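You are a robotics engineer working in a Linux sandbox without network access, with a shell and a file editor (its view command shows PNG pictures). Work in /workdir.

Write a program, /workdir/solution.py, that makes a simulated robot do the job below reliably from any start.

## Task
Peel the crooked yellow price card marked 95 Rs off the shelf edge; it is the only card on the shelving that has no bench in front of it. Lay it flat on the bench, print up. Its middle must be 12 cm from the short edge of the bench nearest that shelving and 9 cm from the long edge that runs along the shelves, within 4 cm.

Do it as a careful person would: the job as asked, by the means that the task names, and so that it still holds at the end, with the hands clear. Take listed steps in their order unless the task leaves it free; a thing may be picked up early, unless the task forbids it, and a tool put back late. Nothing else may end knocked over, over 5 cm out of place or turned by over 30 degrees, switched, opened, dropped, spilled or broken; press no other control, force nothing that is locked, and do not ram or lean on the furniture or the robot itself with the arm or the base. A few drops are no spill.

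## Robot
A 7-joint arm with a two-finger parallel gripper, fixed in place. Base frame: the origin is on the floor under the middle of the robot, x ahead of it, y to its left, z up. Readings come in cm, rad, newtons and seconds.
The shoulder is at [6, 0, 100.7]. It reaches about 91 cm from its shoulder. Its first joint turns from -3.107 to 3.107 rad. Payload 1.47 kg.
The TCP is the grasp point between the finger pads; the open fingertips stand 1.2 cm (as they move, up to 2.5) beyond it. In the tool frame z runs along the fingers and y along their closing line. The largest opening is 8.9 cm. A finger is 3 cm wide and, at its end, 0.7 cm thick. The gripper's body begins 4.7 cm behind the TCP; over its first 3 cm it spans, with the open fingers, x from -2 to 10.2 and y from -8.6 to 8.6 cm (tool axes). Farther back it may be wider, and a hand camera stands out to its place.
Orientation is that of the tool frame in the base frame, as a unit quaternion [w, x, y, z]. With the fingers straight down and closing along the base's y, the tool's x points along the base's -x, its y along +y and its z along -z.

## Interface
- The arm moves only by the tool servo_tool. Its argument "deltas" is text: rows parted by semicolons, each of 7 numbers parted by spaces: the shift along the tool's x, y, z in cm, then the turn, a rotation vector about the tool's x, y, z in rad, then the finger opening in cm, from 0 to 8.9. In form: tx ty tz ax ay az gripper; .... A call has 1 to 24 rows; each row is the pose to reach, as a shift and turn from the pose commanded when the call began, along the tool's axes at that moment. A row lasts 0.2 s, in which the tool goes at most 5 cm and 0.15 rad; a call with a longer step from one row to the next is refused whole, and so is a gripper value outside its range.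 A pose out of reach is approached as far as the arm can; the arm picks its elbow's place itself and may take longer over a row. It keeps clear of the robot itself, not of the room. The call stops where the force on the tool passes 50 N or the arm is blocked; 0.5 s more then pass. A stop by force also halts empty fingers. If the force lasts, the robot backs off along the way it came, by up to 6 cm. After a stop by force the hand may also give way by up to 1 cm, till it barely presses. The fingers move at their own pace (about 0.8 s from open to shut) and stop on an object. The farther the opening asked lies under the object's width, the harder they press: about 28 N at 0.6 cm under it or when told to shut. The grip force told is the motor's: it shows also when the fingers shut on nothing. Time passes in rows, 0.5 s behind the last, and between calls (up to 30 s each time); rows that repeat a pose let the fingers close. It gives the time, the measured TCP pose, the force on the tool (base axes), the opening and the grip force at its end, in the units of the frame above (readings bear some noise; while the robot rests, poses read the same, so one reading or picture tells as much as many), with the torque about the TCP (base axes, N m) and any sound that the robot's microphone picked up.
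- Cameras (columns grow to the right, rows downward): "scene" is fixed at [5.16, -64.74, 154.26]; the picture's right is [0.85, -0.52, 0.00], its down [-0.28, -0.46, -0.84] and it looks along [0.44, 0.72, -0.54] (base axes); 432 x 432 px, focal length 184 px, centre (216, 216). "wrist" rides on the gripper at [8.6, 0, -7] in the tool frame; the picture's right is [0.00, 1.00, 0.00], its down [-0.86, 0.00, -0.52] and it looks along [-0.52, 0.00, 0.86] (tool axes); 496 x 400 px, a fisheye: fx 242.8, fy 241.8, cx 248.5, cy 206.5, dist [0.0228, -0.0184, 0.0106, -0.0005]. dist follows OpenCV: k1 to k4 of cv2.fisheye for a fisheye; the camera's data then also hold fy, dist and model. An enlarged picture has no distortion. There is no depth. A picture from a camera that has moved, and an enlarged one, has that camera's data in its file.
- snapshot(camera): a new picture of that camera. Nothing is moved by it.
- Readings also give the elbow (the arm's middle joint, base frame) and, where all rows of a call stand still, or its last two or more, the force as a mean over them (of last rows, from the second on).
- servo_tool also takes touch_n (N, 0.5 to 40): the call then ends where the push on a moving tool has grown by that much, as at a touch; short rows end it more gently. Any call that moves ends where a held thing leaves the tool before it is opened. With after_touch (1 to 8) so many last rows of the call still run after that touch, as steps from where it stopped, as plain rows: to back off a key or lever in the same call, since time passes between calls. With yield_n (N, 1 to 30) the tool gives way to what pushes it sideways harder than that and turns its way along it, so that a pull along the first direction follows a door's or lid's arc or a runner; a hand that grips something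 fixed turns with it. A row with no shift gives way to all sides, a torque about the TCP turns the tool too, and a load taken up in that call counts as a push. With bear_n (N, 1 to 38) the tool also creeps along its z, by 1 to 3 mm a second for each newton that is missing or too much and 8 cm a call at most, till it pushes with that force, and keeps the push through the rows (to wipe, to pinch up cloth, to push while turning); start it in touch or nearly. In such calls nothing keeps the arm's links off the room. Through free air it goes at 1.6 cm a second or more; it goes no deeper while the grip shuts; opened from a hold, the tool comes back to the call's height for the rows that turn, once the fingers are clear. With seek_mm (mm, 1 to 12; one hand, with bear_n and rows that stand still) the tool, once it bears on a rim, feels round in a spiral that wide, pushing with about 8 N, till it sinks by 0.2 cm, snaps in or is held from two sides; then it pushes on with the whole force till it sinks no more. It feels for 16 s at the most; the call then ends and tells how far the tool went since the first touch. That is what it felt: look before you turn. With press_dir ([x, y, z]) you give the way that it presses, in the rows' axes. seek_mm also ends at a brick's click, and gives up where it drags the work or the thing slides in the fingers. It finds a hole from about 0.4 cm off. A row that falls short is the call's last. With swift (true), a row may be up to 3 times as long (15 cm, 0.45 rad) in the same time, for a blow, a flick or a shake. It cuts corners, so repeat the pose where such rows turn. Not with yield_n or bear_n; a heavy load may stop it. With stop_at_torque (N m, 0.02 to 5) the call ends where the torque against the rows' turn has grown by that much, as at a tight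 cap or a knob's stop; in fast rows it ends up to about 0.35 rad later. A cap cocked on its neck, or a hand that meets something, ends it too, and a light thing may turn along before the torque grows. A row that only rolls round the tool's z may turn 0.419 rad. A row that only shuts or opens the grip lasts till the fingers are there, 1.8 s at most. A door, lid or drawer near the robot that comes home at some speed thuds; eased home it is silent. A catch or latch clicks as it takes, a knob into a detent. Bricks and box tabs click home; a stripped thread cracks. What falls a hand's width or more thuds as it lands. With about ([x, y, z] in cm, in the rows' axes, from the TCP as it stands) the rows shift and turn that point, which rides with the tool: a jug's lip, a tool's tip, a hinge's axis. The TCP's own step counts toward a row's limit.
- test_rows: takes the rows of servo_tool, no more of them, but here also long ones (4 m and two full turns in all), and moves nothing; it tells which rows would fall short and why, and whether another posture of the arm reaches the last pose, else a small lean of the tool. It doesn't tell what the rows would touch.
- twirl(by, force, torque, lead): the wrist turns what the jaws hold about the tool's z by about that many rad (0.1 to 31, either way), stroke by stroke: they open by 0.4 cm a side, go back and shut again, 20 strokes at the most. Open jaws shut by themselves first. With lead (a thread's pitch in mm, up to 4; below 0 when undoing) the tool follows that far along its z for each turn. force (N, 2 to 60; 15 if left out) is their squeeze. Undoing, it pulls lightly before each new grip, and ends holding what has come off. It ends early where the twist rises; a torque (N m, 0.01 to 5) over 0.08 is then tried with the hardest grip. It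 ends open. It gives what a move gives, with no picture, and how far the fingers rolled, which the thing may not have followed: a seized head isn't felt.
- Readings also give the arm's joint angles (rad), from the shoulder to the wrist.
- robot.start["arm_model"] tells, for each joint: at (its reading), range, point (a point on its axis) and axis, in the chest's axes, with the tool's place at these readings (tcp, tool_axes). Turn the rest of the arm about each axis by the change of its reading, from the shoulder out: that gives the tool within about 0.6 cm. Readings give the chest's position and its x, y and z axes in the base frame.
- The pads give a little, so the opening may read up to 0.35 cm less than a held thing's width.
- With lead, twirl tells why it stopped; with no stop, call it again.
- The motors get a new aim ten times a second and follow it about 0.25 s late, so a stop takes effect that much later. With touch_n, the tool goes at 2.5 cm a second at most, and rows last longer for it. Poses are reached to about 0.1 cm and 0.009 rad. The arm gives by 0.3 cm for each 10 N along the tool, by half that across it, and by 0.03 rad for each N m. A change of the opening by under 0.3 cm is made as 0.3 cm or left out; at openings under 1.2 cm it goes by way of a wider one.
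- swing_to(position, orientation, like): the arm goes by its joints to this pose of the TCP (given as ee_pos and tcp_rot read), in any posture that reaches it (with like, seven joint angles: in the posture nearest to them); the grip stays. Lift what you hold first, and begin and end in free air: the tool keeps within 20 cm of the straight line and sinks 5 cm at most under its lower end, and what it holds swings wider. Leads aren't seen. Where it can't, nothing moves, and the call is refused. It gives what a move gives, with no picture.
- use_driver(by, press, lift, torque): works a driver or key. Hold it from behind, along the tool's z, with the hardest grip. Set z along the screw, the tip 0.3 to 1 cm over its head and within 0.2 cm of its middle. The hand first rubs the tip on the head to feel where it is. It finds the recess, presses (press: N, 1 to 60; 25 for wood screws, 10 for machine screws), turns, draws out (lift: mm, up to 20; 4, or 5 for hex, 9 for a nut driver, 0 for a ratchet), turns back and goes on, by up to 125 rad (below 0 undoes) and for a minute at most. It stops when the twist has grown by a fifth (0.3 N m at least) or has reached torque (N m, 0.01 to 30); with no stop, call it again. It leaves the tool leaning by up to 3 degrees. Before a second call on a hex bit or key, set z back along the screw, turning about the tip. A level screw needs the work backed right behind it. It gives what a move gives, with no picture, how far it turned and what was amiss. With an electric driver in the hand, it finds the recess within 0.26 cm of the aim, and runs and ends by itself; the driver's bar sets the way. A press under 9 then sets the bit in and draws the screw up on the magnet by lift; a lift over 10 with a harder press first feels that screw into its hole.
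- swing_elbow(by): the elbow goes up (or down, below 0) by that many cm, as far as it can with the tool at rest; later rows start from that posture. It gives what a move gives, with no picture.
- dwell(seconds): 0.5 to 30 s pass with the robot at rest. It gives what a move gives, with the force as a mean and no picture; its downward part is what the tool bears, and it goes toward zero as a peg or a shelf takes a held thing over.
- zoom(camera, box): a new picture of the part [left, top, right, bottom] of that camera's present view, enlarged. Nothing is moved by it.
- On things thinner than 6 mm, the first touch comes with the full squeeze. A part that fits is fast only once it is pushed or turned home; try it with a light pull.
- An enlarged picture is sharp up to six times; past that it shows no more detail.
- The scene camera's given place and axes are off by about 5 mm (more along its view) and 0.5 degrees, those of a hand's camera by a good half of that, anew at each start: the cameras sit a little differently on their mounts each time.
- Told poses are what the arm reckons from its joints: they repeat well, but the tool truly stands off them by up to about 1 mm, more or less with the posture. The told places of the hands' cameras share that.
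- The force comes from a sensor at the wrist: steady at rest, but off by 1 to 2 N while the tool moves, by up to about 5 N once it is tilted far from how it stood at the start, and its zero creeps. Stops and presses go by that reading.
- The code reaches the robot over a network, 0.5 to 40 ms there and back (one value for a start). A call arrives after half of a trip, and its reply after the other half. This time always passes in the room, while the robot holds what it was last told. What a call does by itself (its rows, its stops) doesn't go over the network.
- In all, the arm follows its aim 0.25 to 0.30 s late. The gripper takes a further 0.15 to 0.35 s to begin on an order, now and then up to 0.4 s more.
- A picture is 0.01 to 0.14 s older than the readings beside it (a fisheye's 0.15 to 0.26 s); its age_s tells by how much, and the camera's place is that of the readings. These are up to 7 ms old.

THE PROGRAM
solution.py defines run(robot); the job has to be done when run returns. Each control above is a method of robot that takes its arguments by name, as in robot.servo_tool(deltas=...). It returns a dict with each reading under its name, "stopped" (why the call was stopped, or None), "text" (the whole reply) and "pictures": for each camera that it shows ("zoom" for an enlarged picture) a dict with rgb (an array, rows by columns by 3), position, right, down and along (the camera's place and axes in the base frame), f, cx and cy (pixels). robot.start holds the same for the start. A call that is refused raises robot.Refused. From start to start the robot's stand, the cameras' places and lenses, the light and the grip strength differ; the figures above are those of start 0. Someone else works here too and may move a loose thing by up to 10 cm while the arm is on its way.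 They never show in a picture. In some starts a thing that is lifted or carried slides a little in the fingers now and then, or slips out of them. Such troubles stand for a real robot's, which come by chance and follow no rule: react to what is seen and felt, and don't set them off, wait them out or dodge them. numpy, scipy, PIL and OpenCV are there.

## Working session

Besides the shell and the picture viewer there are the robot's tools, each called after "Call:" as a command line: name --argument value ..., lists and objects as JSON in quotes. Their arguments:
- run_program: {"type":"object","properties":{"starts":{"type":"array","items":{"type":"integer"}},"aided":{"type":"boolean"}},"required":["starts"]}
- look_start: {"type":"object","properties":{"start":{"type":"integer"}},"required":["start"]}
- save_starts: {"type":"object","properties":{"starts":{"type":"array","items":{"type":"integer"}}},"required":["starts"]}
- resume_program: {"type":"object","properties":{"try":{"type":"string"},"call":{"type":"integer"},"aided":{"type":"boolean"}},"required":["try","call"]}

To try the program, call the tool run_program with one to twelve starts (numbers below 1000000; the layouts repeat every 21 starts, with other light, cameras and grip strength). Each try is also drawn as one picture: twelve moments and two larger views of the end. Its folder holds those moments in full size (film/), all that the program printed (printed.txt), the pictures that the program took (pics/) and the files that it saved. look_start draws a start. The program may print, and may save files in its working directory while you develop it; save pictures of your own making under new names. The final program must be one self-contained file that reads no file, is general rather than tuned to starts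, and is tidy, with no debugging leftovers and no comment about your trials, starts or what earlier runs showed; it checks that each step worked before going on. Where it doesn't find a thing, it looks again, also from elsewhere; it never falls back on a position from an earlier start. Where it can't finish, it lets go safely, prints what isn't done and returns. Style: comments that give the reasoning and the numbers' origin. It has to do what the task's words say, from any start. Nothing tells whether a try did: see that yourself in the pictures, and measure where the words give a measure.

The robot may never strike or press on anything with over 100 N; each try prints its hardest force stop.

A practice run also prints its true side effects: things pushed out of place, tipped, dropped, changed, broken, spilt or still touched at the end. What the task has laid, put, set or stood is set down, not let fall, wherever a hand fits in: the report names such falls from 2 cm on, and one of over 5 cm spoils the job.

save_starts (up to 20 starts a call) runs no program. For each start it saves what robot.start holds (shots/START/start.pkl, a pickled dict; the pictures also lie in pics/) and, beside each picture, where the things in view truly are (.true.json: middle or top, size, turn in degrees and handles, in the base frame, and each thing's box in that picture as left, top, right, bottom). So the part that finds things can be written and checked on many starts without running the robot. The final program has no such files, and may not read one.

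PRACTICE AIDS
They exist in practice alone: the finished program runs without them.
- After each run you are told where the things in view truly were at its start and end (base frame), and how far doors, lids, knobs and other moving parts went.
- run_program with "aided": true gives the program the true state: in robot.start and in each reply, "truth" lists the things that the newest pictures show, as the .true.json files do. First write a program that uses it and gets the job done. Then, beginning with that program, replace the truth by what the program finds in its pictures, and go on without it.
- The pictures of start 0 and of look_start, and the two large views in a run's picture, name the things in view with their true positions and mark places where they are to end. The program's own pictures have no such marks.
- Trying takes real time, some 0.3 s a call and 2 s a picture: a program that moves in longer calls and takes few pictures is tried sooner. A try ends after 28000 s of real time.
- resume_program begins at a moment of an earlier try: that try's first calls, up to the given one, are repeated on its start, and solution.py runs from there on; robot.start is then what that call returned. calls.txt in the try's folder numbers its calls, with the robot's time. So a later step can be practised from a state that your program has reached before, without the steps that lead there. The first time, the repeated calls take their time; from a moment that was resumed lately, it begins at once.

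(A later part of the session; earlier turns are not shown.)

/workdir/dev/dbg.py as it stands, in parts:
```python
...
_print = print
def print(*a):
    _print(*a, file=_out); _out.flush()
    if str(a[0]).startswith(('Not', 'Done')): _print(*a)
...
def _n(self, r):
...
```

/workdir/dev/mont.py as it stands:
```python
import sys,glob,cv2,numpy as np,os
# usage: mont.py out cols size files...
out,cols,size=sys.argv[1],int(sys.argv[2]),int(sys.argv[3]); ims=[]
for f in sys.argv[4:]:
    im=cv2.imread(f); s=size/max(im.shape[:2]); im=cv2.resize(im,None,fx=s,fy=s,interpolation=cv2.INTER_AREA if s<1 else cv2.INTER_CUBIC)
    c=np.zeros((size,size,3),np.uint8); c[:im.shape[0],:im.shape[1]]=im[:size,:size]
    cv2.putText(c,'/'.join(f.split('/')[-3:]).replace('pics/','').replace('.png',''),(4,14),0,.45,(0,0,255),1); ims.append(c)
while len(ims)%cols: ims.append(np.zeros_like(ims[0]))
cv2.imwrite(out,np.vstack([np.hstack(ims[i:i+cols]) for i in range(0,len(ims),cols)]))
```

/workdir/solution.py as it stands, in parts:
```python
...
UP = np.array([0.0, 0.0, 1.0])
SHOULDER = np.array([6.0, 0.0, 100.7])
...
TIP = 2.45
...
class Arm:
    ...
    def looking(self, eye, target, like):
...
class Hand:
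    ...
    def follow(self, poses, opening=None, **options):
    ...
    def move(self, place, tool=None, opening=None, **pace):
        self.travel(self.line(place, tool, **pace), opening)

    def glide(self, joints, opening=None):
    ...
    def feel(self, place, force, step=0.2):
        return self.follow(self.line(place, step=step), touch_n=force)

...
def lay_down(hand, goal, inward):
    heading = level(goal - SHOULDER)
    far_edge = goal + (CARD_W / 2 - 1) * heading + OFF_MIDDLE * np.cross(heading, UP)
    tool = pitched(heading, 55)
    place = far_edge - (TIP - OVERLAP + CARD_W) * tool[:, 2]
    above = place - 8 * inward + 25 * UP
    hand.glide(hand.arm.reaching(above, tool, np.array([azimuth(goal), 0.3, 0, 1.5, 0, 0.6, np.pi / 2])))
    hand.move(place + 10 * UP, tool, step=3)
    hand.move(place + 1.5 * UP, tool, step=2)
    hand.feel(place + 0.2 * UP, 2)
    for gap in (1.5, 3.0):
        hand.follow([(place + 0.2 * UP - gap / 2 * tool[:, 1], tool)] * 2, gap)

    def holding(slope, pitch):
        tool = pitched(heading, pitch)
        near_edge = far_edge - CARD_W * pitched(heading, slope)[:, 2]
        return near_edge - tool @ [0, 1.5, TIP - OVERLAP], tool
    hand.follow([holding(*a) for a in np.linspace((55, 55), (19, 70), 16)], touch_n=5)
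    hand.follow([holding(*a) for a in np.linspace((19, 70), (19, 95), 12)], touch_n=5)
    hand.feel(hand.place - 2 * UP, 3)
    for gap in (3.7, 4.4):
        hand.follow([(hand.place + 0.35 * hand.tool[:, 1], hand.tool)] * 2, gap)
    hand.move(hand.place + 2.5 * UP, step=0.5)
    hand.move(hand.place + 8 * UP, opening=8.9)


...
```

```bash
cd /workdir; for s in 1 2 3 4 10; do echo == $s; grep -A30 'feel<lay_down' runs/017_start$s/log.txt | head -9 | sed -E 's/q\[[^]]*\]//; s/ +/ /g; s/the force on the tool changed by as much a.?//' | cut -c1-200; done; sed -E 's/ +/ /g' runs/017_start4/log.txt | cut -c1-125 | head -28
```

```text
== 1
feel<lay_down t75.3 p[73.48 6.38 88.23] F[0.9 0.7 0.9] w0.09/23 CARD [76.1, 8.7, 84.1] tilt 55 yaw 7.0 tool [-1.98 -0.01 5.04]
lay_down<run t76.9 p[74.09 6.47 88.73] F[0.6 0.8 0.6] w1.48/0 CARD [76.1, 8.7, 84.1] tilt 56 yaw 7.0 tool [-1.97 0.78 5.09]
lay_down<run t78.4 p[74.69 6.49 89.09] F[0.5 1.1 0.7] w2.99/0 CARD [76.2, 8.7, 84.1] tilt 55 yaw 9.0 tool [-1.99 1.45 5.1 ]
lay_down<run t82.2 p[71.25 6.02 83.79] F[0.5 0.5 0.5] w2.99/0 CARD [74.3, 8.5, 81.6] tilt 18 yaw 9.0 tool [-2.11 -2.39 3.18]
lay_down<run t84.0 p[71.44 6.18 83.93] F[ 0.2 -0.5 1.7] w3.04/6 stopped in row 6: CARD [74.5, 8.5, 81.6] tilt 18 yaw 7.0 tool [-1.91 -2.7 3.04]
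feel<lay_down t84.9 p[71.45 6.19 83.92] F[ 0.5 -0.3 0.4] w2.96/0 stopped in row 1: CARD [75.1, 8.6, 80.7] tilt 8 yaw 8.0 tool [-1.93 -3.08 4.04]
lay_down<run t86.4 p[71.08 6.2 83.88] F[-0.1 0.4 -0.1] w3.65/0 CARD [75.1, 8.6, 80.0] tilt 0 yaw 8.0 tool [-1.88 -3.29 4.76]
lay_down<run t87.9 p[70.76 6.09 83.74] F[0.1 0. 0. ] w4.35/0 CARD [75.1, 8.6, 80.0] tilt 0 yaw 8.0 tool [-1.95 -3.65 4.69]
move<lay_down t89.7 p[70.77 6.1 86.28] F[0.2 0.3 0. ] w4.35/0 CARD [75.1, 8.6, 80.0] tilt 0 yaw 8.0 tool [-1.94 -3.06 7.17]
== 2
feel<lay_down t77.4 p[69.08 2.81 88.26] F[-0.2 0.1 0. ] w0.08/24 CARD [71.9, 5.1, 84.2] tilt 55 yaw 4.0 tool [-2.08 -0.13 5.03]
lay_down<run t78.9 p[69.78 2.79 88.61] F[ 0. -0.4 -0.1] w1.48/0 CARD [72.0, 5.0, 84.1] tilt 56 yaw 5.0 tool [-2.02 0.61 5.07]
lay_down<run t80.4 p[70.29 2.87 89.1 ] F[-0.1 -0.1 -0.1] w3.00/0 CARD [71.8, 5.1, 84.1] tilt 57 yaw 6.0 tool [-2.11 1.54 5.04]
lay_down<run t84.2 p[66.92 2.6 83.68] F[-0.1 0.1 -0.3] w3.00/0 CARD [70.1, 5.1, 81.6] tilt 18 yaw 7.0 tool [-2.26 -2.44 3.1 ]
lay_down<run t86.2 p[66.97 2.65 83.73] F[ 0. -0.1 -0.6] w2.96/0 stopped in row 7: CARD [70.8, 5.2, 80.1] tilt 0 yaw 6.0 tool [-2.23 -3.22 4.36]
feel<lay_down t88.2 p[67. 2.66 82.78] F[-0.5 -0.1 0.4] w2.96/0 stopped in row 7: CARD [70.8, 5.2, 80.0] tilt 0 yaw 6.0 tool [-2.22 -3.37 3.51]
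lay_down<run t89.7 p[66.67 2.62 82.79] F[0.7 0.3 2.1] w3.64/0 CARD [70.8, 5.2, 80.0] tilt 0 yaw 6.0 tool [-2.24 -3.69 3.58]
lay_down<run t90.6 p[66.33 2.57 82.72] F[ 1.2 -0.2 1.4] w4.36/0 CARD [70.8, 5.2, 80.0] tilt 0 yaw 6.0 tool [-2.26 -4.04 3.58]
move<lay_down t92.4 p[66.3 2.64 85.09] F[ 0.1 0. -0.1] w4.36/0 CARD [70.8, 5.2, 80.0] tilt 0 yaw 6.0 tool [-2.19 -3.6 5.91]
== 3
feel<lay_down t78.9 p[65.52 -0.67 88.18] F[0.2 0.2 0.3] w0.09/23 CARD [68.4, 1.3, 84.2] tilt 55 yaw 1.0 tool [-1.92 -0.11 4.93]
lay_down<run t80.4 p[66.13 -0.65 88.58] F[0.1 0.2 0.3] w1.48/0 CARD [68.5, 1.3, 84.1] tilt 55 yaw 0.0 tool [-1.91 0.61 5.05]
lay_down<run t81.9 p[66.79 -0.63 89.09] F[0.1 0.4 0.3] w2.99/0 CARD [68.4, 1.3, 84.1] tilt 57 yaw 1.0 tool [-1.88 1.5 5.04]
lay_down<run t85.7 p[63.32 -0.68 83.63] F[0.3 0.6 0. ] w2.99/0 CARD [66.6, 1.3, 81.6] tilt 18 yaw 1.0 tool [-1.91 -2.42 3.05]
lay_down<run t87.5 p[63.36 -0.7 83.77] F[-0.2 -0.2 1.6] w3.13/3 stopped in row 6: CARD [66.6, 1.3, 81.5] tilt 17 yaw 1.0 tool [-1.92 -2.67 2.97]
feel<lay_down t88.8 p[63.42 -0.68 83.62] F[0.3 0.3 1.5] w3.13/2 stopped in row 4: CARD [66.8, 1.3, 81.4] tilt 16 yaw 1.0 tool [-1.89 -2.82 2.96]
lay_down<run t90.4 p[63.04 -0.69 83.49] F[0.4 0.3 0.1] w3.68/0 CARD [66.7, 1.2, 80.0] tilt 0 yaw 2.0 tool [-1.8 -2.79 4.26]
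lay_down<run t91.9 p[62.67 -0.71 83.45] F[0.3 0.4 0.1] w4.41/0 CARD [66.7, 1.2, 80.0] tilt 0 yaw 2.0 tool [-1.81 -3.16 4.3 ]
move<lay_down t93.7 p[62.73 -0.71 85.87] F[0.5 0.3 0. ] w4.41/0 CARD [66.7, 1.2, 80.0] tilt 0 yaw 2.0 tool [-1.8 -2.55 6.64]
== 4
feel<lay_down t80.0 p[73.34 6.51 88.67] F[0.3 0.4 0.7] w0.08/23 stopped in row 7: CARD [76.2, 8.4, 84.4] tilt 55 yaw -5.0 tool [-1.51 -0.05 5.26]
lay_down<run t81.6 p[74.01 6.57 88.6 ] F[0.2 0. 0. ] w1.48/0 CARD [76.5, 8.5, 84.1] tilt 54 yaw -2.0 tool [-1.6 0.37 5.24]
lay_down<run t82.6 p[74.58 6.71 89.05] F[-0.1 0. -0.3] w3.00/0 CARD [76.4, 8.6, 84.1] tilt 54 yaw 0.0 tool [-1.66 1.14 5.23]
lay_down<run t86.4 p[71.24 6.25 83.72] F[0.1 0.1 0.3] w3.00/1 CARD [74.5, 8.4, 81.6] tilt 18 yaw 4.0 tool [-1.72 -2.57 3.19]
lay_down<run t88.4 p[71.33 6.24 83.78] F[-0.5 0.1 2.1] w3.08/4 stopped in row 7: CARD [74.5, 8.4, 81.4] tilt 17 yaw 6.0 tool [-1.75 -2.81 3.07]
feel<lay_down t89.5 p[71.36 6.24 83.75] F[ 0.4 -0.1 1.2] w3.08/3 stopped in row 3: CARD [74.6, 8.5, 81.4] tilt 16 yaw 6.0 tool [-1.84 -2.9 3.05]
lay_down<run t90.5 p[70.99 6.2 83.65] F[ 0. -0.1 -0.1] w3.72/0 CARD [74.4, 8.4, 80.0] tilt 0 yaw 7.0 tool [-1.75 -2.79 4.35]
lay_down<run t91.5 p[70.62 6.16 83.57] F[0. 0.2 0.2] w4.44/0 CARD [74.4, 8.4, 80.0] tilt 0 yaw 7.0 tool [-1.74 -3.17 4.35]
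move<lay_down t93.3 p[70.61 6.17 86.09] F[ 0.1 -0.1 0.1] w4.44/0 CARD [74.4, 8.4, 80.0] tilt 0 yaw 7.0 tool [-1.71 -2.64 6.82]
== 10
feel<lay_down t70.8 p[73.19 5.95 88.28] F[ 2.3 -0.6 -0.1] w0.08/18 CARD [75.8, 8.3, 84.2] tilt 55 yaw 7.0 tool [-2.01 -0.02 4.99]
lay_down<run t72.4 p[73.81 5.94 88.69] F[ 2.3 -0.4 -0.7] w1.48/0 CARD [75.8, 8.2, 84.1] tilt 56 yaw 8.0 tool [-2.02 0.8 5.04]
lay_down<run t73.3 p[74.35 5.95 89.11] F[ 2.1 -0.5 -0.6] w3.00/0 CARD [75.7, 8.2, 84.1] tilt 56 yaw 9.0 tool [-2.08 1.57 5.02]
lay_down<run t77.3 p[71.02 5.58 83.82] F[ 1.8 -0.3 -0.3] w3.00/0 CARD [74.0, 8.1, 81.6] tilt 19 yaw 9.0 tool [-2.16 -2.31 3.19]
lay_down<run t79.2 p[71.1 5.76 83.81] F[ 1.1 -0.3 1.2] w3.12/4 stopped in row 7: CARD [74.1, 8.2, 81.4] tilt 16 yaw 8.0 tool [-2.07 -2.66 3.06]
feel<lay_down t80.7 p[71.1 5.74 83.45] F[1.2 0.1 0.8] w3.08/3 stopped in row 5: CARD [74.3, 8.2, 81.1] tilt 12 yaw 7.0 tool [-2.06 -2.87 3.06]
lay_down<run t82.2 p[70.76 5.76 83.36] F[ 1. -0.2 0.1] w3.67/0 CARD [74.6, 8.3, 80.0] tilt 0 yaw 8.0 tool [-2.07 -3.28 4.18]
lay_down<run t83.7 p[70.46 5.67 83.35] F[ 1.1 -0.1 0. ] w4.37/0 CARD [74.6, 8.3, 80.0] tilt 0 yaw 8.0 tool [-2.12 -3.58 4.24]
move<lay_down t85.5 p[70.46 5.71 85.8 ] F[ 1. 0. -0.2] w4.37/0 CARD [74.6, 8.3, 80.0] tilt 0 yaw 8.0 tool [-2.07 -3.04 6.63]
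run<run t0.0 p[ 39.22 -24.59 105.5 ] F[0. 0. 0.] w8.88/0 q[-0.69 -0.22 0.04 2.02 0.01 1.34 2.49] CARD [64.1, 34.8, 125.3] til
move<find_task t1.5 p[ 39.16 -24.59 119.96] F[-0.1 -0.1 -0.3] w8.88/0 q[-0.68 -0.13 0.04 1.5 0.01 1.76 2.5 ] CARD [64.1, 34.8
glide<look_from t7.0 p[ 40.09 -13.56 127.11] F[ 0. -0.5 0.4] w8.88/0 q[-0.19 -0.48 -0.11 1.71 -0.09 1.56 -0.01] CARD [64.1, 3
glide<look_from t12.4 p[ 40.84 -2.27 134.05] F[-0.2 -0.2 -0.1] w8.88/0 q[ 0.56 -0.74 -0.26 1.81 -0.39 1.38 -2.3 ] CARD [64.1,
glide<look_from t13.9 p[ 41.01 -0.62 135.35] F[ 0. -0.3 0.1] w8.88/0 q[ 0.7 -0.78 -0.29 1.81 -0.45 1.36 -2.68] CARD [64.1, 34
CARDFIT 1 [ 63.88 34.78 125.53] x [ 0.62 -0.64 0.46] z [-0.71 -0.7 -0.02]
CARDFIT 1 [ 95.54 3.33 125.33] x [ 0.57 -0.57 -0.59] z [-0.71 -0.71 -0. ]
CARDFIT 1 [120.1 -21.83 125.21] x [ 0.6 -0.59 -0.54] z [-0.7 -0.71 -0. ]
CARDFIT 1 [104.56 -28.77 79.84] x [ 0.75 -0.66 -0.01] z [ 0. -0.01 1. ]
glide<look_from t19.0 p[ 40.89 12.39 120.19] F[-0.2 0.1 0.1] w8.88/0 q[ 0.49 -0.73 -0.17 2.2 0.07 1.13 -1.48] CARD [64.1, 34.
glide<look_from t21.9 p[ 54.76 8.75 118.06] F[0.1 0.5 0.1] w8.88/0 q[ 0.47 -0.19 -0.41 1.76 0.33 1.25 -1.38] CARD [64.1, 34.8
glide<look_from t24.9 p[ 53.5 -4.37 117. ] F[ 0.4 0.9 -0.1] w8.88/0 q[ 0.31 -0.28 -0.62 1.93 0.64 1.23 -1.23] CARD [64.1, 34.
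CORNER (array([72.84, 23.59, 79.5 ]), np.float32(8.446432))
glide<feel_height t31.2 p[ 71.19 5.81 107.1 ] F[0. 0.1 0.9] w0.00/21 q[ 0.17 0.91 -0.38 0.4 0.3 1.82 -2.33] CARD [95.8, 3.2, 
move<feel_height t33.2 p[71.95 5.94 85.8 ] F[ 0.1 0.1 -0.1] w0.00/21 q[ 0.31 0.81 -0.35 1.22 0.27 1.16 -2.4 ] CARD [88.6, -17
feel<feel_height t36.5 p[72.05 6.01 82.38] F[-0.5 -0.1 1. ] w0.00/21 q[ 0.3 0.85 -0.33 1.24 0.28 1.1 -2.4 ] stopped in row 14
move<feel_height t37.5 p[71.93 5.98 86.37] F[ 0. 0. -0.1] w0.00/21 q[ 0.3 0.8 -0.33 1.21 0.26 1.18 -2.39] CARD [88.6, -17.5, 
glide<feel_height t39.6 p[ 71.18 5.77 107.04] F[ 0.1 -0.5 0. ] w8.88/0 q[ 0.14 0.93 -0.27 0.35 0.23 1.84 -2.31] CARD [95.8, 3
glide<look_from t43.8 p[ 48.23 28.59 133.44] F[-0.1 0.3 -0.4] w8.88/0 q[ 0.72 -0.39 -0.02 1.83 -0.43 0.8 -2.85] CARD [64.1, 3
glide<look_from t46.8 p[ 48.7 32.69 129.09] F[ 0.1 0.2 -0.1] w8.88/0 q[ 0.4 -0.38 0.33 2.02 -0.96 0.58 -1.77] CARD [64.1, 34.
move<measure_card t50.8 p[ 49.78 32.07 119.27] F[-0.3 -1.1 -0.4] w2.44/0 q[ 0.55 0.53 0.69 1.78 -2.1 2.33 -1.16] CARD [64.1, 
CARDFIT 3 [ 64. 34.81 125.16] x [ 0.63 -0.63 0.46] z [-0.71 -0.71 -0.01]
move<pinch t53.6 p[ 58.42 40.4 118.73] F[-0.2 -0.7 -0.5] w2.44/0 q[ 0.73 0.93 0.55 1.15 -2.38 2.16 -1.4 ] CARD [64.1, 34.8, 1
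feel<pinch t56.2 p[ 61.62 37.2 121.15] F[-0.1 -0.6 -0.3] w2.44/0 q[ 0.65 0.85 0.53 1.19 -2.36 2.08 -1.39] CARD [64.1, 34.8, 1
grip<pinch t57.8 p[ 61.61 37.2 121.15] F[-0.3 -0.8 -0.3] w0.08/23 q[ 0.65 0.85 0.53 1.19 -2.36 2.08 -1.39] CARD [64.0, 34.8, 
peel<run t61.4 p[ 59.99 35.07 121.12] F[-0.1 -0.7 -0.4] w0.08/23 q[ 0.44 0.55 0.64 1.68 -2.3 1.93 -1.14] CARD [62.9, 33.4, 12
move<peel t64.2 p[ 52.93 28. 121.17] F[ 0.2 -0.7 -0.2] w0.08/24 q[ 0.34 0.21 0.69 2.08 -2.09 1.93 -0.98] CARD [55.8, 26.3, 12
glide<lay_down t69.8 p[ 60.99 13.21 116.73] F[ 0.1 -0.5 -0.2] w0.08/24 q[ 0.02 0.35 0.73 1.29 -1.02 1.76 0.12] CARD [61.1, 9.
```

```bash
cd /workdir; python3 - <<'E'
s=open('dev/main.py').read()
s=s.replace("""    hand.follow([holding(*a) for a in np.linspace((19, 70), (19, 95), 12)], touch_n=5)
    hand.feel(hand.place - 2 * UP, 3)
""","""    hand.follow([holding(*a) for a in np.linspace((19, 70), (19, 95), 16)], touch_n=20)
    front_tip = hand.place + hand.tool @ [0, -1.5, TIP]
    hand.feel(hand.place + (goal[2] - front_tip[2]) * UP, 10)
""")
open('dev/main.py','w').write(s)
E
cat dev/main.py dev/dbg.py > solution.py
cat > dev/rel.py <<'E'
import sys,glob,re
for d in sorted(glob.glob('runs/%s_start*'%sys.argv[1]),key=lambda s:int(s.split('start')[1])):
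    L=open(d+'/log.txt').read().splitlines(); out=[]
    for l in L:
        if 'stopped' in l and 'changed by' not in l or l.startswith('Not'): out.append('\n !! '+l[:250]+'\n')
    i=[k for k,l in enumerate(L) if l.startswith('feel<lay_down')]
    for l in (L[i[0]:i[0]+8] if i else []):
        m=re.search(r'p\[(.*?)\] F\[(.*?)\] w(\S+).*?(stopped)?.*CARD \[.*, (\S+)\] tilt (\d+) yaw (\S+)',l)
        if m: out.append('z%s F%s w%s%s c%s/%s/%s'%(m[1].split()[2],m[2].split()[2],m[3],' S' if 'stopped' in l else '',m[5],m[6],m[7][:-2]))
    print(d[9:],' | '.join(out[k] for k in range(len(out)) if k not in (1,)))
E
```

```text
(no output)
```

Call:
run_program --starts '[13,14,15,16,17,18,19,21,22,23,24,25]' --aided true

```text
start 13: the program ran to its end; ended at 8 s after 4 calls; force stops 0; side effects: card end doesn't lie flat; picture: runs/018_start13/film.png
truly, at the start (base frame, cm): price card middle [64.1, 34.8, 125.3], turned -45.0 degrees; pricing bench top top [104.7, -43.8, 80.0], turned -45.0 degrees; spray bottle trigger middle [45.8, -8.7, 102.5], turned to -0.0 degrees (shut 0.0, open 20.0); spray bottle middle [49.1, -10.2, 93.5], turned -25.0 degrees; sponge middle [60.1, -20.5, 81.6]
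truly, at the end (base frame, cm): price card middle [64.1, 34.8, 125.3], turned -45.0 degrees; pricing bench top top [104.7, -43.8, 80.0], turned -45.0 degrees; spray bottle trigger middle [45.8, -8.7, 102.5], turned to -0.0 degrees (shut 0.0, open 20.0); spray bottle middle [49.1, -10.2, 93.5], turned -25.0 degrees
truly, parts that move: spray bottle trigger turns from 0 (shut) to 20 (open) degrees: -0 at the start, -0 to -0 on the way, -0 at the end
Not done: row 1 steps farther than a row can; nothing moved

start 14: the program ran to its end; ended at 88 s after 56 calls; force stops 0; side effects: none; picture: runs/018_start14/film.png
truly, at the start (base frame, cm): price card middle [60.5, 31.3, 125.3], turned -45.0 degrees; pricing bench top top [101.1, -47.3, 80.0], turned -45.0 degrees; spray bottle trigger middle [42.3, -12.2, 102.5], turned to -0.0 degrees (shut 0.0, open 20.0); spray bottle middle [45.6, -13.8, 93.5], turned -25.0 degrees; nozzle cap middle [59.1, 48.0, 110.8], turned -35.0 degrees; toilet cleaner bottle middle [60.3, 47.2, 100.0], turned -35.0 degrees
truly, at the end (base frame, cm): price card middle [71.1, 4.6, 80.0], turned 8.0 degrees; spray bottle middle [45.6, -13.8, 93.5], turned -25.0 degrees; hand wash pouch middle [94.3, 10.4, 103.1], turned -43.0 degrees; blank price card middle [88.6, -17.5, 84.4], turned -45.0 degrees; sponge middle [56.6, -24.0, 81.6]; price card middle [96.8, -5.0, 86.8], turned -45.0 degrees; card block middle [84.9, -21.2, 81.3], turned -45.0 degrees; stock card middle [72.1, -38.2, 80.0], turned -45.0 degrees
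truly, parts that move: spray bottle trigger turns from 0 (shut) to 20 (open) degrees: -0 at the start, -0 to -0 on the way, -0 at the end

start 15: the program ran to its end; ended at 96 s after 58 calls; force stops 0; side effects: card end broken; picture: runs/018_start15/film.png
truly, at the start (base frame, cm): price card middle [57.0, 27.8, 125.3], turned -45.0 degrees; pricing bench top top [97.6, -50.9, 80.0], turned -45.0 degrees; spray bottle trigger middle [38.8, -15.8, 102.5], turned to -0.0 degrees (shut 0.0, open 20.0); spray bottle middle [42.1, -17.3, 93.5], turned -25.0 degrees; sponge middle [53.0, -27.6, 81.6]; stock card middle [68.6, -41.7, 80.0], turned -45.0 degrees; price card middle [78.0, -28.1, 84.4], turned -45.0 degrees; price card middle [81.5, -24.5, 84.4], turned -45.0 degrees; card block middle [81.3, -24.7, 81.3], turned -45.0 degrees
truly, at the end (base frame, cm): price card middle [66.8, 1.2, 80.0], turned 12.0 degrees; pricing bench top top [97.6, -50.9, 80.0], turned -45.0 degrees; spray bottle middle [42.1, -17.3, 93.5], turned -25.0 degrees; hand wash pouch middle [90.7, 6.9, 103.1], turned -43.0 degrees; spray bottle trigger middle [38.8, -15.8, 102.5], turned to -0.0 degrees (shut 0.0, open 20.0); sponge middle [53.0, -27.6, 81.6]; blank price card middle [85.0, -21.0, 84.4], turned -45.0 degrees; price card middle [81.5, -24.5, 84.4], turned -45.0 degrees; price card middle [93.3, -8.5, 86.8], turned -45.0 degrees; card block middle [81.3, -24.7, 81.3], turned -45.0 degrees; price card middle [88.7, -3.9, 125.5], turned -45.0 degrees; stock card middle [68.6, -41.7, 80.0], turned -45.0 degrees
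truly, parts that move: spray bottle trigger turns from 0 (shut) to 20 (open) degrees: -0 at the start, -0 to -0 on the way, -0 at the end

start 16: the program ran to its end; ended at 100 s after 58 calls; force stops 0; side effects: none; picture: runs/018_start16/film.png
truly, at the start (base frame, cm): price card middle [64.1, 34.8, 125.3], turned -45.0 degrees; pricing bench top top [104.7, -43.8, 80.0], turned -45.0 degrees; spray bottle trigger middle [45.8, -8.7, 102.5], turned to -0.0 degrees (shut 0.0, open 20.0); spray bottle middle [49.1, -10.2, 93.5], turned -25.0 degrees; sponge middle [60.1, -20.5, 81.6]; stock card middle [75.7, -34.6, 80.0], turned -45.0 degrees
truly, at the end (base frame, cm): price card middle [75.4, 7.9, 80.0], turned 9.0 degrees; pricing bench top top [104.7, -43.8, 80.0], turned -45.0 degrees; spray bottle middle [49.1, -10.2, 93.5], turned -25.0 degrees; hand wash pouch middle [97.8, 14.0, 103.1], turned -43.0 degrees; blank price card middle [92.1, -13.9, 84.4], turned -45.0 degrees; sponge middle [60.1, -20.5, 81.6]; price card middle [100.4, -1.4, 86.8], turned -45.0 degrees; card block middle [88.4, -17.6, 81.3], turned -45.0 degrees; price card middle [95.8, 3.2, 125.5], turned -45.0 degrees; stock card middle [75.7, -34.6, 80.0], turned -45.0 degrees
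truly, parts that move: spray bottle trigger turns from 0 (shut) to 20 (open) degrees: -0 at the start, -0 to -0 on the way, -0 at the end

start 17: the program ran to its end; ended at 88 s after 56 calls; force stops 0; side effects: none; picture: runs/018_start17/film.png
truly, at the start (base frame, cm): price card middle [60.5, 31.3, 125.3], turned -45.0 degrees; pricing bench top top [101.1, -47.3, 80.0], turned -45.0 degrees; spray bottle trigger middle [42.3, -12.2, 102.5], turned to -0.0 degrees (shut 0.0, open 20.0); spray bottle middle [45.6, -13.8, 93.5], turned -25.0 degrees; nozzle cap middle [59.1, 48.0, 110.8], turned -35.0 degrees; toilet cleaner bottle middle [60.3, 47.2, 100.0], turned -35.0 degrees
truly, at the end (base frame, cm): price card middle [70.1, 4.6, 80.0], turned 5.0 degrees; spray bottle middle [45.6, -13.8, 93.5], turned -25.0 degrees; hand wash pouch middle [94.3, 10.4, 103.1], turned -43.0 degrees; sponge middle [56.6, -24.0, 81.6]; blank price card middle [88.6, -17.5, 84.4], turned -45.0 degrees; price card middle [96.8, -5.0, 86.8], turned -45.0 degrees; card block middle [84.9, -21.2, 81.3], turned -45.0 degrees; price card middle [92.2, -0.4, 125.5], turned -45.0 degrees; stock card middle [72.1, -38.2, 80.0], turned -45.0 degrees
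truly, parts that move: spray bottle trigger turns from 0 (shut) to 20 (open) degrees: -0 at the start, -0 to -0 on the way, -0 at the end

start 18: the program ran to its end; ended at 88 s after 56 calls; force stops 0; side effects: none; picture: runs/018_start18/film.png
truly, at the start (base frame, cm): price card middle [64.1, 34.8, 125.3], turned -45.0 degrees; pricing bench top top [104.7, -43.8, 80.0], turned -45.0 degrees; nozzle cap middle [62.6, 51.5, 110.8], turned -35.0 degrees; spray bottle trigger middle [45.8, -8.7, 102.5], turned to -0.0 degrees (shut 0.0, open 20.0); nozzle cap middle [39.8, 72.0, 110.8], turned -48.0 degrees; toilet cleaner bottle middle [63.8, 50.7, 100.0], turned -35.0 degrees
truly, at the end (base frame, cm): price card middle [73.7, 8.1, 80.0], turned 7.0 degrees; spray bottle middle [49.1, -10.2, 93.5], turned -25.0 degrees; hand wash pouch middle [97.8, 14.0, 103.1], turned -43.0 degrees; sponge middle [60.1, -20.5, 81.6]; blank price card middle [92.1, -13.9, 84.4], turned -45.0 degrees; price card middle [100.4, -1.4, 86.8], turned -45.0 degrees; card block middle [88.4, -17.6, 81.3], turned -45.0 degrees; price card middle [95.8, 3.2, 125.5], turned -45.0 degrees; stock card middle [75.7, -34.6, 80.0], turned -45.0 degrees
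truly, parts that move: spray bottle trigger turns from 0 (shut) to 20 (open) degrees: -0 at the start, -0 to -0 on the way, -0 at the end

start 19: the program ran to its end; ended at 99 s after 58 calls; force stops 0; side effects: none; picture: runs/018_start19/film.png
truly, at the start (base frame, cm): price card middle [60.5, 31.3, 125.3], turned -45.0 degrees; pricing bench top top [101.1, -47.3, 80.0], turned -45.0 degrees; spray bottle trigger middle [42.3, -12.2, 102.5], turned to -0.0 degrees (shut 0.0, open 20.0); spray bottle middle [45.6, -13.8, 93.5], turned -25.0 degrees; sponge middle [56.6, -24.0, 81.6]
truly, at the end (base frame, cm): price card middle [71.1, 4.6, 80.0], turned 6.0 degrees; spray bottle middle [45.6, -13.8, 93.5], turned -25.0 degrees; hand wash pouch middle [94.3, 10.4, 103.1], turned -43.0 degrees; sponge middle [56.6, -24.0, 81.6]; blank price card middle [88.6, -17.5, 84.4], turned -45.0 degrees; price card middle [96.8, -5.0, 86.8], turned -45.0 degrees; card block middle [84.9, -21.2, 81.3], turned -45.0 degrees; price card middle [92.2, -0.4, 125.5], turned -45.0 degrees; stock card middle [72.1, -38.2, 80.0], turned -45.0 degrees
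truly, parts that move: spray bottle trigger turns from 0 (shut) to 20 (open) degrees: -0 at the start, -0 to -0 on the way, -0 at the end

start 21: the program ran to its end; ended at 100 s after 58 calls; force stops 0; side effects: card end broken; picture: runs/018_start21/film.png
truly, at the start (base frame, cm): price card middle [57.0, 27.8, 125.3], turned -45.0 degrees; pricing bench top top [97.6, -50.9, 80.0], turned -45.0 degrees; spray bottle trigger middle [38.8, -15.8, 102.5], turned to -0.0 degrees (shut 0.0, open 20.0); spray bottle middle [42.1, -17.3, 93.5], turned -25.0 degrees; sponge middle [53.0, -27.6, 81.6]; stock card middle [68.6, -41.7, 80.0], turned -45.0 degrees; price card middle [78.0, -28.1, 84.4], turned -45.0 degrees; price card middle [81.5, -24.5, 84.4], turned -45.0 degrees; card block middle [81.3, -24.7, 81.3], turned -45.0 degrees; blank price card middle [85.0, -21.0, 84.4], turned -45.0 degrees
truly, at the end (base frame, cm): price card middle [67.8, 1.8, 80.0], turned 2.0 degrees; pricing bench top top [97.6, -50.9, 80.0], turned -45.0 degrees; spray bottle middle [42.1, -17.3, 93.5], turned -25.0 degrees; hand wash pouch middle [90.7, 6.9, 103.1], turned -43.0 degrees; spray bottle trigger middle [38.8, -15.8, 102.5], turned to -0.0 degrees (shut 0.0, open 20.0); blank price card middle [85.0, -21.0, 84.4], turned -45.0 degrees; price card middle [81.5, -24.5, 84.4], turned -45.0 degrees; price card middle [93.3, -8.5, 86.8], turned -45.0 degrees; sponge middle [53.0, -27.6, 81.6]; card block middle [81.3, -24.7, 81.3], turned -45.0 degrees; stock card middle [68.6, -41.7, 80.0], turned -45.0 degrees; toilet cleaner bottle middle [56.7, 43.6, 100.0], turned -35.0 degrees
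truly, parts that move: spray bottle trigger turns from 0 (shut) to 20 (open) degrees: -0 at the start, -0 to -0 on the way, -0 at the end

start 22: the program ran to its end; ended at 90 s after 56 calls; force stops 0; side effects: card end broken; picture: runs/018_start22/film.png
truly, at the start (base frame, cm): price card middle [64.1, 34.8, 125.3], turned -45.0 degrees; pricing bench top top [104.7, -43.8, 80.0], turned -45.0 degrees; spray bottle trigger middle [45.8, -8.7, 102.5], turned to -0.0 degrees (shut 0.0, open 20.0); spray bottle middle [49.1, -10.2, 93.5], turned -25.0 degrees; sponge middle [60.1, -20.5, 81.6]
truly, at the end (base frame, cm): price card middle [74.0, 8.1, 80.0], turned 8.0 degrees; spray bottle middle [49.1, -10.2, 93.5], turned -25.0 degrees; hand wash pouch middle [97.8, 14.0, 103.1], turned -43.0 degrees; blank price card middle [92.1, -13.9, 84.4], turned -45.0 degrees; sponge middle [60.1, -20.5, 81.6]; price card middle [88.6, -17.5, 84.4], turned -45.0 degrees; price card middle [100.4, -1.4, 86.8], turned -45.0 degrees; card block middle [88.4, -17.6, 81.3], turned -45.0 degrees; price card middle [95.8, 3.2, 125.5], turned -45.0 degrees; stock card middle [75.7, -34.6, 80.0], turned -45.0 degrees
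truly, parts that move: spray bottle trigger turns from 0 (shut) to 20 (open) degrees: -0 at the start, -0 to -0 on the way, -0 at the end

start 23: the program ran to its end; ended at 88 s after 56 calls; force stops 0; side effects: none; picture: runs/018_start23/film.png
truly, at the start (base frame, cm): price card middle [60.5, 31.3, 125.3], turned -45.0 degrees; pricing bench top top [101.1, -47.3, 80.0], turned -45.0 degrees; spray bottle trigger middle [42.3, -12.2, 102.5], turned to -0.0 degrees (shut 0.0, open 20.0); spray bottle middle [45.6, -13.8, 93.5], turned -25.0 degrees; nozzle cap middle [59.1, 48.0, 110.8], turned -35.0 degrees; toilet cleaner bottle middle [60.3, 47.2, 100.0], turned -35.0 degrees
truly, at the end (base frame, cm): price card middle [71.3, 5.2, 80.0], turned 6.0 degrees; pricing bench top top [101.1, -47.3, 80.0], turned -45.0 degrees; spray bottle middle [45.6, -13.8, 93.5], turned -25.0 degrees; hand wash pouch middle [94.3, 10.4, 103.1], turned -43.0 degrees; spray bottle trigger middle [42.3, -12.2, 102.5], turned to -0.0 degrees (shut 0.0, open 20.0); sponge middle [56.6, -24.0, 81.6]; blank price card middle [88.6, -17.5, 84.4], turned -45.0 degrees; price card middle [85.0, -21.0, 84.4], turned -45.0 degrees; price card middle [96.8, -5.0, 86.8], turned -45.0 degrees; price card middle [81.5, -24.5, 84.4], turned -45.0 degrees; card block middle [84.9, -21.2, 81.3], turned -45.0 degrees; price card middle [92.2, -0.4, 125.5], turned -45.0 degrees; stock card middle [72.1, -38.2, 80.0], turned -45.0 degrees
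truly, parts that move: spray bottle trigger turns from 0 (shut) to 20 (open) degrees: -0 at the start, -0 to -0 on the way, -0 at the end

start 24: the program ran to its end; ended at 91 s after 56 calls; force stops 0; side effects: card end broken; picture: runs/018_start24/film.png
truly, at the start (base frame, cm): price card middle [57.0, 27.8, 125.3], turned -45.0 degrees; pricing bench top top [97.6, -50.9, 80.0], turned -45.0 degrees; spray bottle trigger middle [38.8, -15.8, 102.5], turned to -0.0 degrees (shut 0.0, open 20.0); spray bottle middle [42.1, -17.3, 93.5], turned -25.0 degrees; sponge middle [53.0, -27.6, 81.6]
truly, at the end (base frame, cm): price card middle [66.7, 1.1, 80.0], turned 0.0 degrees; pricing bench top top [97.6, -50.9, 80.0], turned -45.0 degrees; spray bottle middle [42.1, -17.3, 93.5], turned -25.0 degrees; hand wash pouch middle [90.7, 6.9, 103.1], turned -43.0 degrees; sponge middle [53.0, -27.6, 81.6]; blank price card middle [85.0, -21.0, 84.4], turned -45.0 degrees; price card middle [93.3, -8.5, 86.8], turned -45.0 degrees; card block middle [81.3, -24.7, 81.3], turned -45.0 degrees; price card middle [88.7, -3.9, 125.5], turned -45.0 degrees; stock card middle [68.6, -41.7, 80.0], turned -45.0 degrees
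truly, parts that move: spray bottle trigger turns from 0 (shut) to 20 (open) degrees: -0 at the start, -0 to -0 on the way, -0 at the end

start 25: the program ran to its end; ended at 92 s after 56 calls; force stops 0; side effects: card end broken; picture: runs/018_start25/film.png
truly, at the start (base frame, cm): price card middle [64.1, 34.8, 125.3], turned -45.0 degrees; pricing bench top top [104.7, -43.8, 80.0], turned -45.0 degrees; nozzle cap middle [62.6, 51.5, 110.8], turned -35.0 degrees; toilet cleaner bottle middle [63.8, 50.7, 100.0], turned -35.0 degrees; spray bottle trigger middle [45.8, -8.7, 102.5], turned to -0.0 degrees (shut 0.0, open 20.0); bath cleaner bottle middle [40.8, 71.0, 100.0], turned -48.0 degrees; toilet cleaner bottle middle [66.3, 44.8, 138.8], turned -39.0 degrees
truly, at the end (base frame, cm): price card middle [75.7, 9.6, 80.0], turned 5.0 degrees; hand wash pouch middle [97.8, 14.0, 103.1], turned -43.0 degrees; spray bottle middle [49.1, -10.2, 93.5], turned -25.0 degrees; price card middle [100.4, -1.4, 86.8], turned -45.0 degrees; spray bottle trigger middle [45.8, -8.7, 102.5], turned to -0.0 degrees (shut 0.0, open 20.0); sponge middle [60.1, -20.5, 81.6]; card block middle [88.4, -17.6, 81.3], turned -45.0 degrees; price card middle [95.8, 3.2, 125.5], turned -45.0 degrees; stock card middle [75.7, -34.6, 80.0], turned -45.0 degrees; toilet cleaner bottle middle [63.8, 50.7, 100.0], turned -35.0 degrees
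truly, parts that move: spray bottle trigger turns from 0 (shut) to 20 (open) degrees: -0 at the start, -0 to -0 on the way, -0 at the end
```

```bash
cd /workdir; python3 dev/rel.py 018
```

```text
start13 
 !! Not done: row 1 steps farther than a row can; nothing moved

start14 z88.29 F-0.2 w0.09/19 c84.2/55/5 | z89.27 F-0.3 w3.00/0 c84.2/59/6 | z83.78 F-0.3 w3.00/0 c81.6/19/6 | z83.17 F-0.2 w3.00/0 c80.0/0/8 | z82.63 F0. w3.00/0 c80.0/0/8 | z82.74 F0.2 w3.69/0 c80.0/0/8 | z82.74 F-0.1 w4.41/0 c80.0/0/8
start15 
 !! feel<lay_down          t88.9 p[63.21 -0.94 82.98] F[-0.7 -0.2 -0.1] w2.71/0 q[ 0.    0.56 -0.02  1.66  0.    1.02  1.53] stopped in row 1: the held thing left the tool; the commande CARD [66.8, 1.2, 80.0] tilt 0 yaw 12.0 tool [-2.07 -3.91  2.61]
 | z88.7 F0. w1.49/0 c84.1/56/1 | z89.14 F0.2 w3.00/0 c84.1/57/1 | z83.69 F0.2 w3.00/0 c81.5/18/0 | z83.91 F8.2 w3.53/18 c81.1/12/1 | z82.98 F-0.1 w2.71/0 S c80.0/0/12 | z83.03 F0.2 w3.73/0 c80.0/0/12 | z83.06 F0.2 w4.39/0 c80.0/0/12
start16 z88.71 F0.3 w0.08/23 S c84.3/55/-4 | z89.17 F-0.2 w3.00/0 c84.1/55/-5 | z83.87 F0.4 w3.04/1 c81.6/17/0 | z83.16 F0. w3.00/0 c80.0/0/9 | z82.77 F2. w2.96/0 c80.0/0/9 | z82.75 F1.8 w3.68/0 c80.0/0/9 | z82.73 F0.7 w4.36/0 c80.0/0/9
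start17 z88.35 F0.4 w0.08/17 S c84.3/55/-4 | z88.99 F0.1 w3.00/0 c84.1/54/1 | z83.72 F0.3 w3.00/0 c81.6/18/5 | z82.96 F0.3 w3.00/0 c80.0/0/5 | z82.71 F2.7 w3.00/0 c80.0/0/5 | z82.67 F2.8 w3.69/0 c80.0/0/5 | z82.64 F2.2 w4.41/0 c80.0/0/5
start18 z88.08 F0.5 w0.09/15 c84.0/55/6 | z88.98 F0.3 w2.99/0 c84.1/56/7 | z83.62 F0.6 w2.99/0 c81.5/18/8 | z83.02 F0.4 w2.92/0 c80.0/0/7 | z82.63 F2.5 w2.87/0 c80.0/0/7 | z82.59 F2.5 w3.67/0 c80.0/0/7 | z82.59 F0.5 w4.40/0 c80.0/0/7
start19 z88.19 F-0.2 w0.08/23 c84.1/55/3 | z89.17 F-0.3 w2.99/0 c83.9/53/5 | z83.73 F-0.4 w2.99/0 c80.0/0/6 | z83.04 F-0.2 w2.99/0 c80.0/0/6 | z82.74 F2.2 w2.99/0 c80.0/0/6 | z82.74 F1.8 w3.69/0 c80.0/0/6 | z82.7 F1.8 w4.37/0 c80.0/0/6
start21 z88.19 F-0.7 w0.07/23 c84.1/55/1 | z89.16 F-0.5 w3.00/0 c84.1/55/-1 | z83.7 F-0.5 w3.00/0 c81.6/18/1 | z84.22 F14. w3.60/28 c81.4/17/2 | z83.88 F1.1 w2.60/0 S c80.0/0/2 | z83.9 F-0.1 w3.67/0 c80.0/0/2 | z83.89 F0. w4.40/0 c80.0/0/2
start22 z88.32 F0.6 w0.08/24 c84.3/55/7 | z89.17 F0.3 w3.00/0 c84.2/59/8 | z83.72 F-0.2 w3.00/0 c81.6/19/8 | z84.39 F13.9 w3.57/27 c81.7/20/8 | z84.64 F6. w2.89/9 S c81.7/19/8 | z84.25 F0.1 w3.65/0 c80.0/0/8 | z84.26 F0.2 w4.37/0 c80.0/0/8
start23 z88.15 F1. w0.07/23 c84.0/55/4 | z88.86 F0.2 w3.00/0 c84.0/54/5 | z83.6 F0.2 w3.00/0 c81.5/17/5 | z82.87 F-0.4 w3.00/0 c80.0/0/6 | z82.68 F4.1 w3.00/0 c80.0/0/6 | z82.68 F3.1 w3.67/0 c80.0/0/6 | z82.6 F2.3 w4.39/0 c80.0/0/6
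start24 z88.22 F-0.3 w0.08/24 c84.0/55/1 | z89.06 F-0.5 w3.01/0 c84.0/54/-2 | z83.7 F-0.2 w3.01/0 c81.5/17/0 | z83.02 F-0.1 w3.01/0 c80.0/0/0 | z82.76 F3.9 w3.01/0 c80.0/0/0 | z82.74 F2.7 w3.71/0 c80.0/0/0 | z82.66 F2.5 w4.40/0 c80.0/0/0
start25 z88.16 F0.1 w0.07/23 c84.1/55/7 | z89.11 F0. w3.01/0 c84.1/56/5 | z83.74 F0.2 w3.01/0 c81.6/19/7 | z83.19 F0. w3.08/0 c80.0/0/5 | z82.68 F2.4 w3.08/0 c80.0/0/5 | z82.67 F2.1 w3.67/0 c80.0/0/5 | z82.62 F1.6 w4.38/0 c80.0/0/5
```

```bash
cd /workdir; tail -14 runs/018_start22/calls.txt | cut -c1-110; grep -A9 'feel<lay_down' runs/018_start19/log.txt | head -5 | sed -E 's/q\[[^]]*\]//; s/ +/ /g'; cat runs/018_start13/log.txt | cut -c1-150; grep -n CORNER runs/018_start{21,22,24}/log.txt; for s in 21 22 24; do grep -c . runs/018_start$s/calls.txt; done
```

```text
43 69.2 s servo_tool
44 71.2 s servo_tool
45 72.6 s servo_tool
46 73.7 s servo_tool
47 77.4 s servo_tool
48 81.8 s servo_tool
49 83.3 s servo_tool
50 84.3 s servo_tool
51 85.8 s servo_tool
52 87.5 s servo_tool
53 89.2 s servo_tool
54 90.2 s dwell
55 90.3 s snapshot
56 90.3 s zoom
feel<lay_down t81.1 p[69.2 2.63 88.19] F[-0.2 0.7 -0.2] w0.08/23 CARD [71.8, 4.9, 84.1] tilt 55 yaw 3.0 tool [-2.08 0.09 4.93]
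lay_down<run t82.6 p[69.69 2.65 88.68] F[-0.1 0.6 -0.4] w1.48/0 CARD [72.2, 4.7, 83.9] tilt 52 yaw 5.0 tool [-1.84 0.56 5.45]
lay_down<run t84.1 p[70.4 2.69 89.17] F[-0.2 0.9 -0.3] w2.99/0 CARD [72.3, 4.7, 83.9] tilt 53 yaw 5.0 tool [-1.91 1.33 5.48]
lay_down<run t87.9 p[66.97 2.42 83.73] F[-0.1 0.5 -0.4] w2.99/0 CARD [71.1, 4.6, 80.0] tilt 0 yaw 6.0 tool [-1.87 -2.7 4.99]
lay_down<run t91.7 p[67.09 2.49 83.04] F[-0.1 0. -0.2] w2.99/0 CARD [71.1, 4.6, 80.0] tilt 0 yaw 6.0 tool [-1.81 -4.41 2.66]
run<run                t0.0 p[ 38.21  -2.55 107.8 ] F[0. 0. 0.] w8.87/0 q[-1.47 -1.01  0.79  2.15  0.67  1.78  2.33]  CARD [64.1, 34.8, 125.3] tilt 90
move<find_task         t1.5 p[ 38.16  -2.59 119.96] F[-0.2  0.   0. ] w8.87/0 q[-1.55 -0.81  0.72  1.72  0.56  2.02  2.4 ]  CARD [64.1, 34.8, 125.3] t
glide<look_from        t7.0 p[ 39.48  -1.65 126.93] F[-0.2  0.3 -0.4] w8.87/0 q[-0.79 -0.72  0.41  1.82  0.27  1.57 -0.  ]  CARD [64.1, 34.8, 125.3] t
glide<look_from        t8.3 p[ 39.63  -1.48 127.99] F[-0.2  0.3 -0.4] w8.87/0 q[-0.88 -0.77  0.41  1.83  0.35  1.55 -0.48]  CARD [64.1, 34.8, 125.3] t
Not done: row 1 steps farther than a row can; nothing moved
runs/018_start21/log.txt:13:CORNER (array([65.73, 16.73, 79.5 ]), np.float32(8.924198))
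runs/018_start22/log.txt:11:CORNER (array([72.23, 22.91, 80.  ]), np.float32(7.424126))
runs/018_start24/log.txt:11:CORNER (array([65.19, 15.86, 80.  ]), np.float32(9.905794))
58
56
56
```

```bash
cd /workdir; cat runs/018_start13/calls.txt; cat > dev/x1.py <<'E'

def _note2(self, r):
    _print(r['text'][:700].split('truth')[0]); return _n(self, r)
def _run(robot):
    hand = Hand(robot); hand.move(np.r_[hand.place[:2], 120], opening=8.9)
    Hand.note = _note2
    eye = SHOULDER + [24, 0, 34]
    j = hand.arm.looking(eye, eye + [40, 0, -17], np.array([0, -0.3, 0, 1.8, -.5, 1.0, -2.2])); _print(j)
    try: hand.glide(j)
    except Exception as e: _print(e)
E
cat dev/main.py dev/dbg.py dev/x1.py > solution.py
```

```text
1 1.5 s servo_tool
2 7.0 s servo_tool
3 8.3 s servo_tool
```

Call:
run_program --starts '[13]' --aided true

```text
start 13: the program ran to its end; ended at 9 s after 4 calls; force stops 0; side effects: card end doesn't lie flat; picture: runs/019_start13/film.png
truly, at the start (base frame, cm): price card middle [64.1, 34.8, 125.3], turned -45.0 degrees; pricing bench top top [104.7, -43.8, 80.0], turned -45.0 degrees; spray bottle trigger middle [45.8, -8.7, 102.5], turned to -0.0 degrees (shut 0.0, open 20.0); spray bottle middle [49.1, -10.2, 93.5], turned -25.0 degrees; sponge middle [60.1, -20.5, 81.6]
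truly, at the end (base frame, cm): price card middle [64.1, 34.8, 125.3], turned -45.0 degrees; pricing bench top top [104.7, -43.8, 80.0], turned -45.0 degrees; spray bottle trigger middle [45.8, -8.7, 102.5], turned to -0.0 degrees (shut 0.0, open 20.0); spray bottle middle [49.1, -10.2, 93.5], turned -25.0 degrees
truly, parts that move: spray bottle trigger turns from 0 (shut) to 20 (open) degrees: -0 at the start, -0 to -0 on the way, -0 at the end
[ 0.28 -0.72 -0.14  1.83 -0.15  1.27 -2.9 ]
clock: 6.9
ee_pos: [39.48, -1.61, 126.93]
tcp_rot: [0.046, 0.963, -0.173, 0.201]
force: [0.5, 0.1, -0.5]
ft_torque: [-0.01, 0.03, -0.01]
gripper_width: 8.87
grasp_force: 0.0
joint angles: [-0.784, -0.719, 0.405, 1.82, 0.267, 1.567, -0.002]
elbow: [-3.6, 12.52, 125.91]
joints allow a turn about the tool's z of: [1.047, 0.0]
chest position: [0.0, 0.02, 100.72]
chest axes: [[1.0, 0.0, 0.0], [0.0, 1.0, 0.0], [0.0, 0.0, 1.0]]
clock: 8.5
ee_pos: [39.65, -1.49, 128.09]
tcp_rot: [0.09, 0.971, 0.051, 0.216]
force: [-0.1, 0.1, -0.2]
ft_torque: [-0.03, -0.03, -0.02]
gripper_width: 8.87
grasp_force: 0.0
joint angles: [-0.857, -0.764, 0.408, 1.826, 0.344, 1.546, -0.515]
elbow: [-3.39, 14.0, 125.19]
out of reach, approached as far as the arm can: row 5 (row 5: the arm would meet the robot's body; short by 0.3 cm and 0.122 rad)
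joints allow a turn about the tool's z of: [0.524, 0.0]
chest position: [0.0, 0.02, 100.72]
chest axes: [[1.0, 0.0, 0.0], [0.0, 1.0, 0.0], [0.0, 0.0, 1.0]]
row 1 steps farther than a row can; nothing moved
```

```bash
cd /workdir; ls runs/019_start13/film; python3 dev/mont.py dev/m.png 2 640 runs/019_start13/film/$(ls runs/019_start13/film | tail -1) runs/019_start13/pics/000_scene.png; python3 - <<'E'
import pickle,numpy as np
for s in range(40):
    try: d=pickle.load(open(f'shots/{s}/start.pkl','rb'))
    except Exception: continue
    if s<21: print(s,d['ee_pos'],d['joint angles'],d['elbow'])
E
```

```text
00_0s.png
01_0s.png
02_0s.png
03_7s.png
04_7s.png
05_7s.png
06_7s.png
07_7s.png
08_7s.png
09_9s.png
10_9s.png
11_9s.png
0 [38.37, 27.45, 112.07] [0.709, -0.168, -0.005, 1.78, 0.0, 1.527, -2.438] [6.22, 0.21, 130.51]
1 [39.16, 1.14, 104.73] [1.236, -0.867, -0.806, 2.238, -0.583, 1.587, -2.508] [3.0, -20.11, 122.41]
2 [46.65, -25.25, 108.57] [-0.531, 0.003, -0.026, 1.698, 0.0, 1.443, 2.581] [10.51, -2.79, 130.01]
3 [46.53, -26.13, 102.83] [-0.513, 0.014, -0.059, 1.848, 0.0, 1.283, 2.569] [10.69, -3.01, 129.9]
4 [39.22, -24.59, 105.5] [-0.689, -0.223, 0.044, 2.023, 0.012, 1.342, 2.494] [5.09, 1.01, 130.41]
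5 [39.19, -0.91, 107.76] [1.422, -1.033, -0.819, 2.124, -0.698, 1.801, -2.41] [6.32, -23.61, 118.81]
6 [44.14, -30.07, 103.92] [-0.62, 0.021, -0.049, 1.81, 0.002, 1.311, 2.471] [10.61, -3.61, 129.91]
7 [34.62, -21.16, 110.95] [-0.628, -0.401, -0.007, 2.026, -0.002, 1.518, 2.508] [0.61, 3.88, 129.69]
8 [41.7, 19.98, 106.67] [1.187, -0.291, -0.583, 2.002, -0.162, 1.388, -2.485] [7.1, -4.99, 130.01]
9 [45.15, 10.19, 104.13] [0.977, -0.321, -0.627, 2.086, -0.192, 1.323, -2.717] [5.6, -5.98, 129.79]
10 [42.52, 6.16, 103.76] [1.414, -0.735, -0.916, 2.166, -0.564, 1.492, -2.447] [7.39, -17.7, 124.6]
11 [27.76, -24.92, 103.77] [-0.833, -0.506, -0.016, 2.311, -0.009, 1.337, 2.297] [-0.51, 7.09, 128.88]
12 [33.81, 12.45, 112.46] [1.148, -0.66, -0.463, 2.087, -0.278, 1.658, -2.391] [2.3, -14.01, 126.72]
13 [38.21, -2.55, 107.8] [-1.468, -1.011, 0.789, 2.152, 0.667, 1.78, 2.328] [7.39, 23.1, 119.37]
14 [37.86, 11.45, 105.22] [1.227, -0.646, -0.651, 2.234, -0.377, 1.457, -2.417] [4.2, -14.5, 126.6]
15 [41.58, -27.7, 102.02] [-0.703, -0.091, 0.04, 1.988, 0.003, 1.244, 2.475] [8.1, -1.52, 130.39]
16 [42.96, -31.78, 103.23] [-0.651, 0.026, -0.061, 1.822, 0.002, 1.29, 2.429] [10.6, -3.9, 129.92]
17 [37.41, 11.57, 107.14] [1.216, -0.644, -0.62, 2.187, -0.356, 1.51, -2.416] [3.98, -14.39, 126.68]
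18 [25.38, 29.63, 109.1] [0.983, -0.414, 0.007, 2.089, 0.002, 1.47, -2.155] [2.1, -5.81, 129.6]
19 [37.68, -31.86, 110.94] [-0.211, -0.106, -0.539, 1.733, -0.052, 1.499, 2.396] [6.8, -2.9, 130.3]
```

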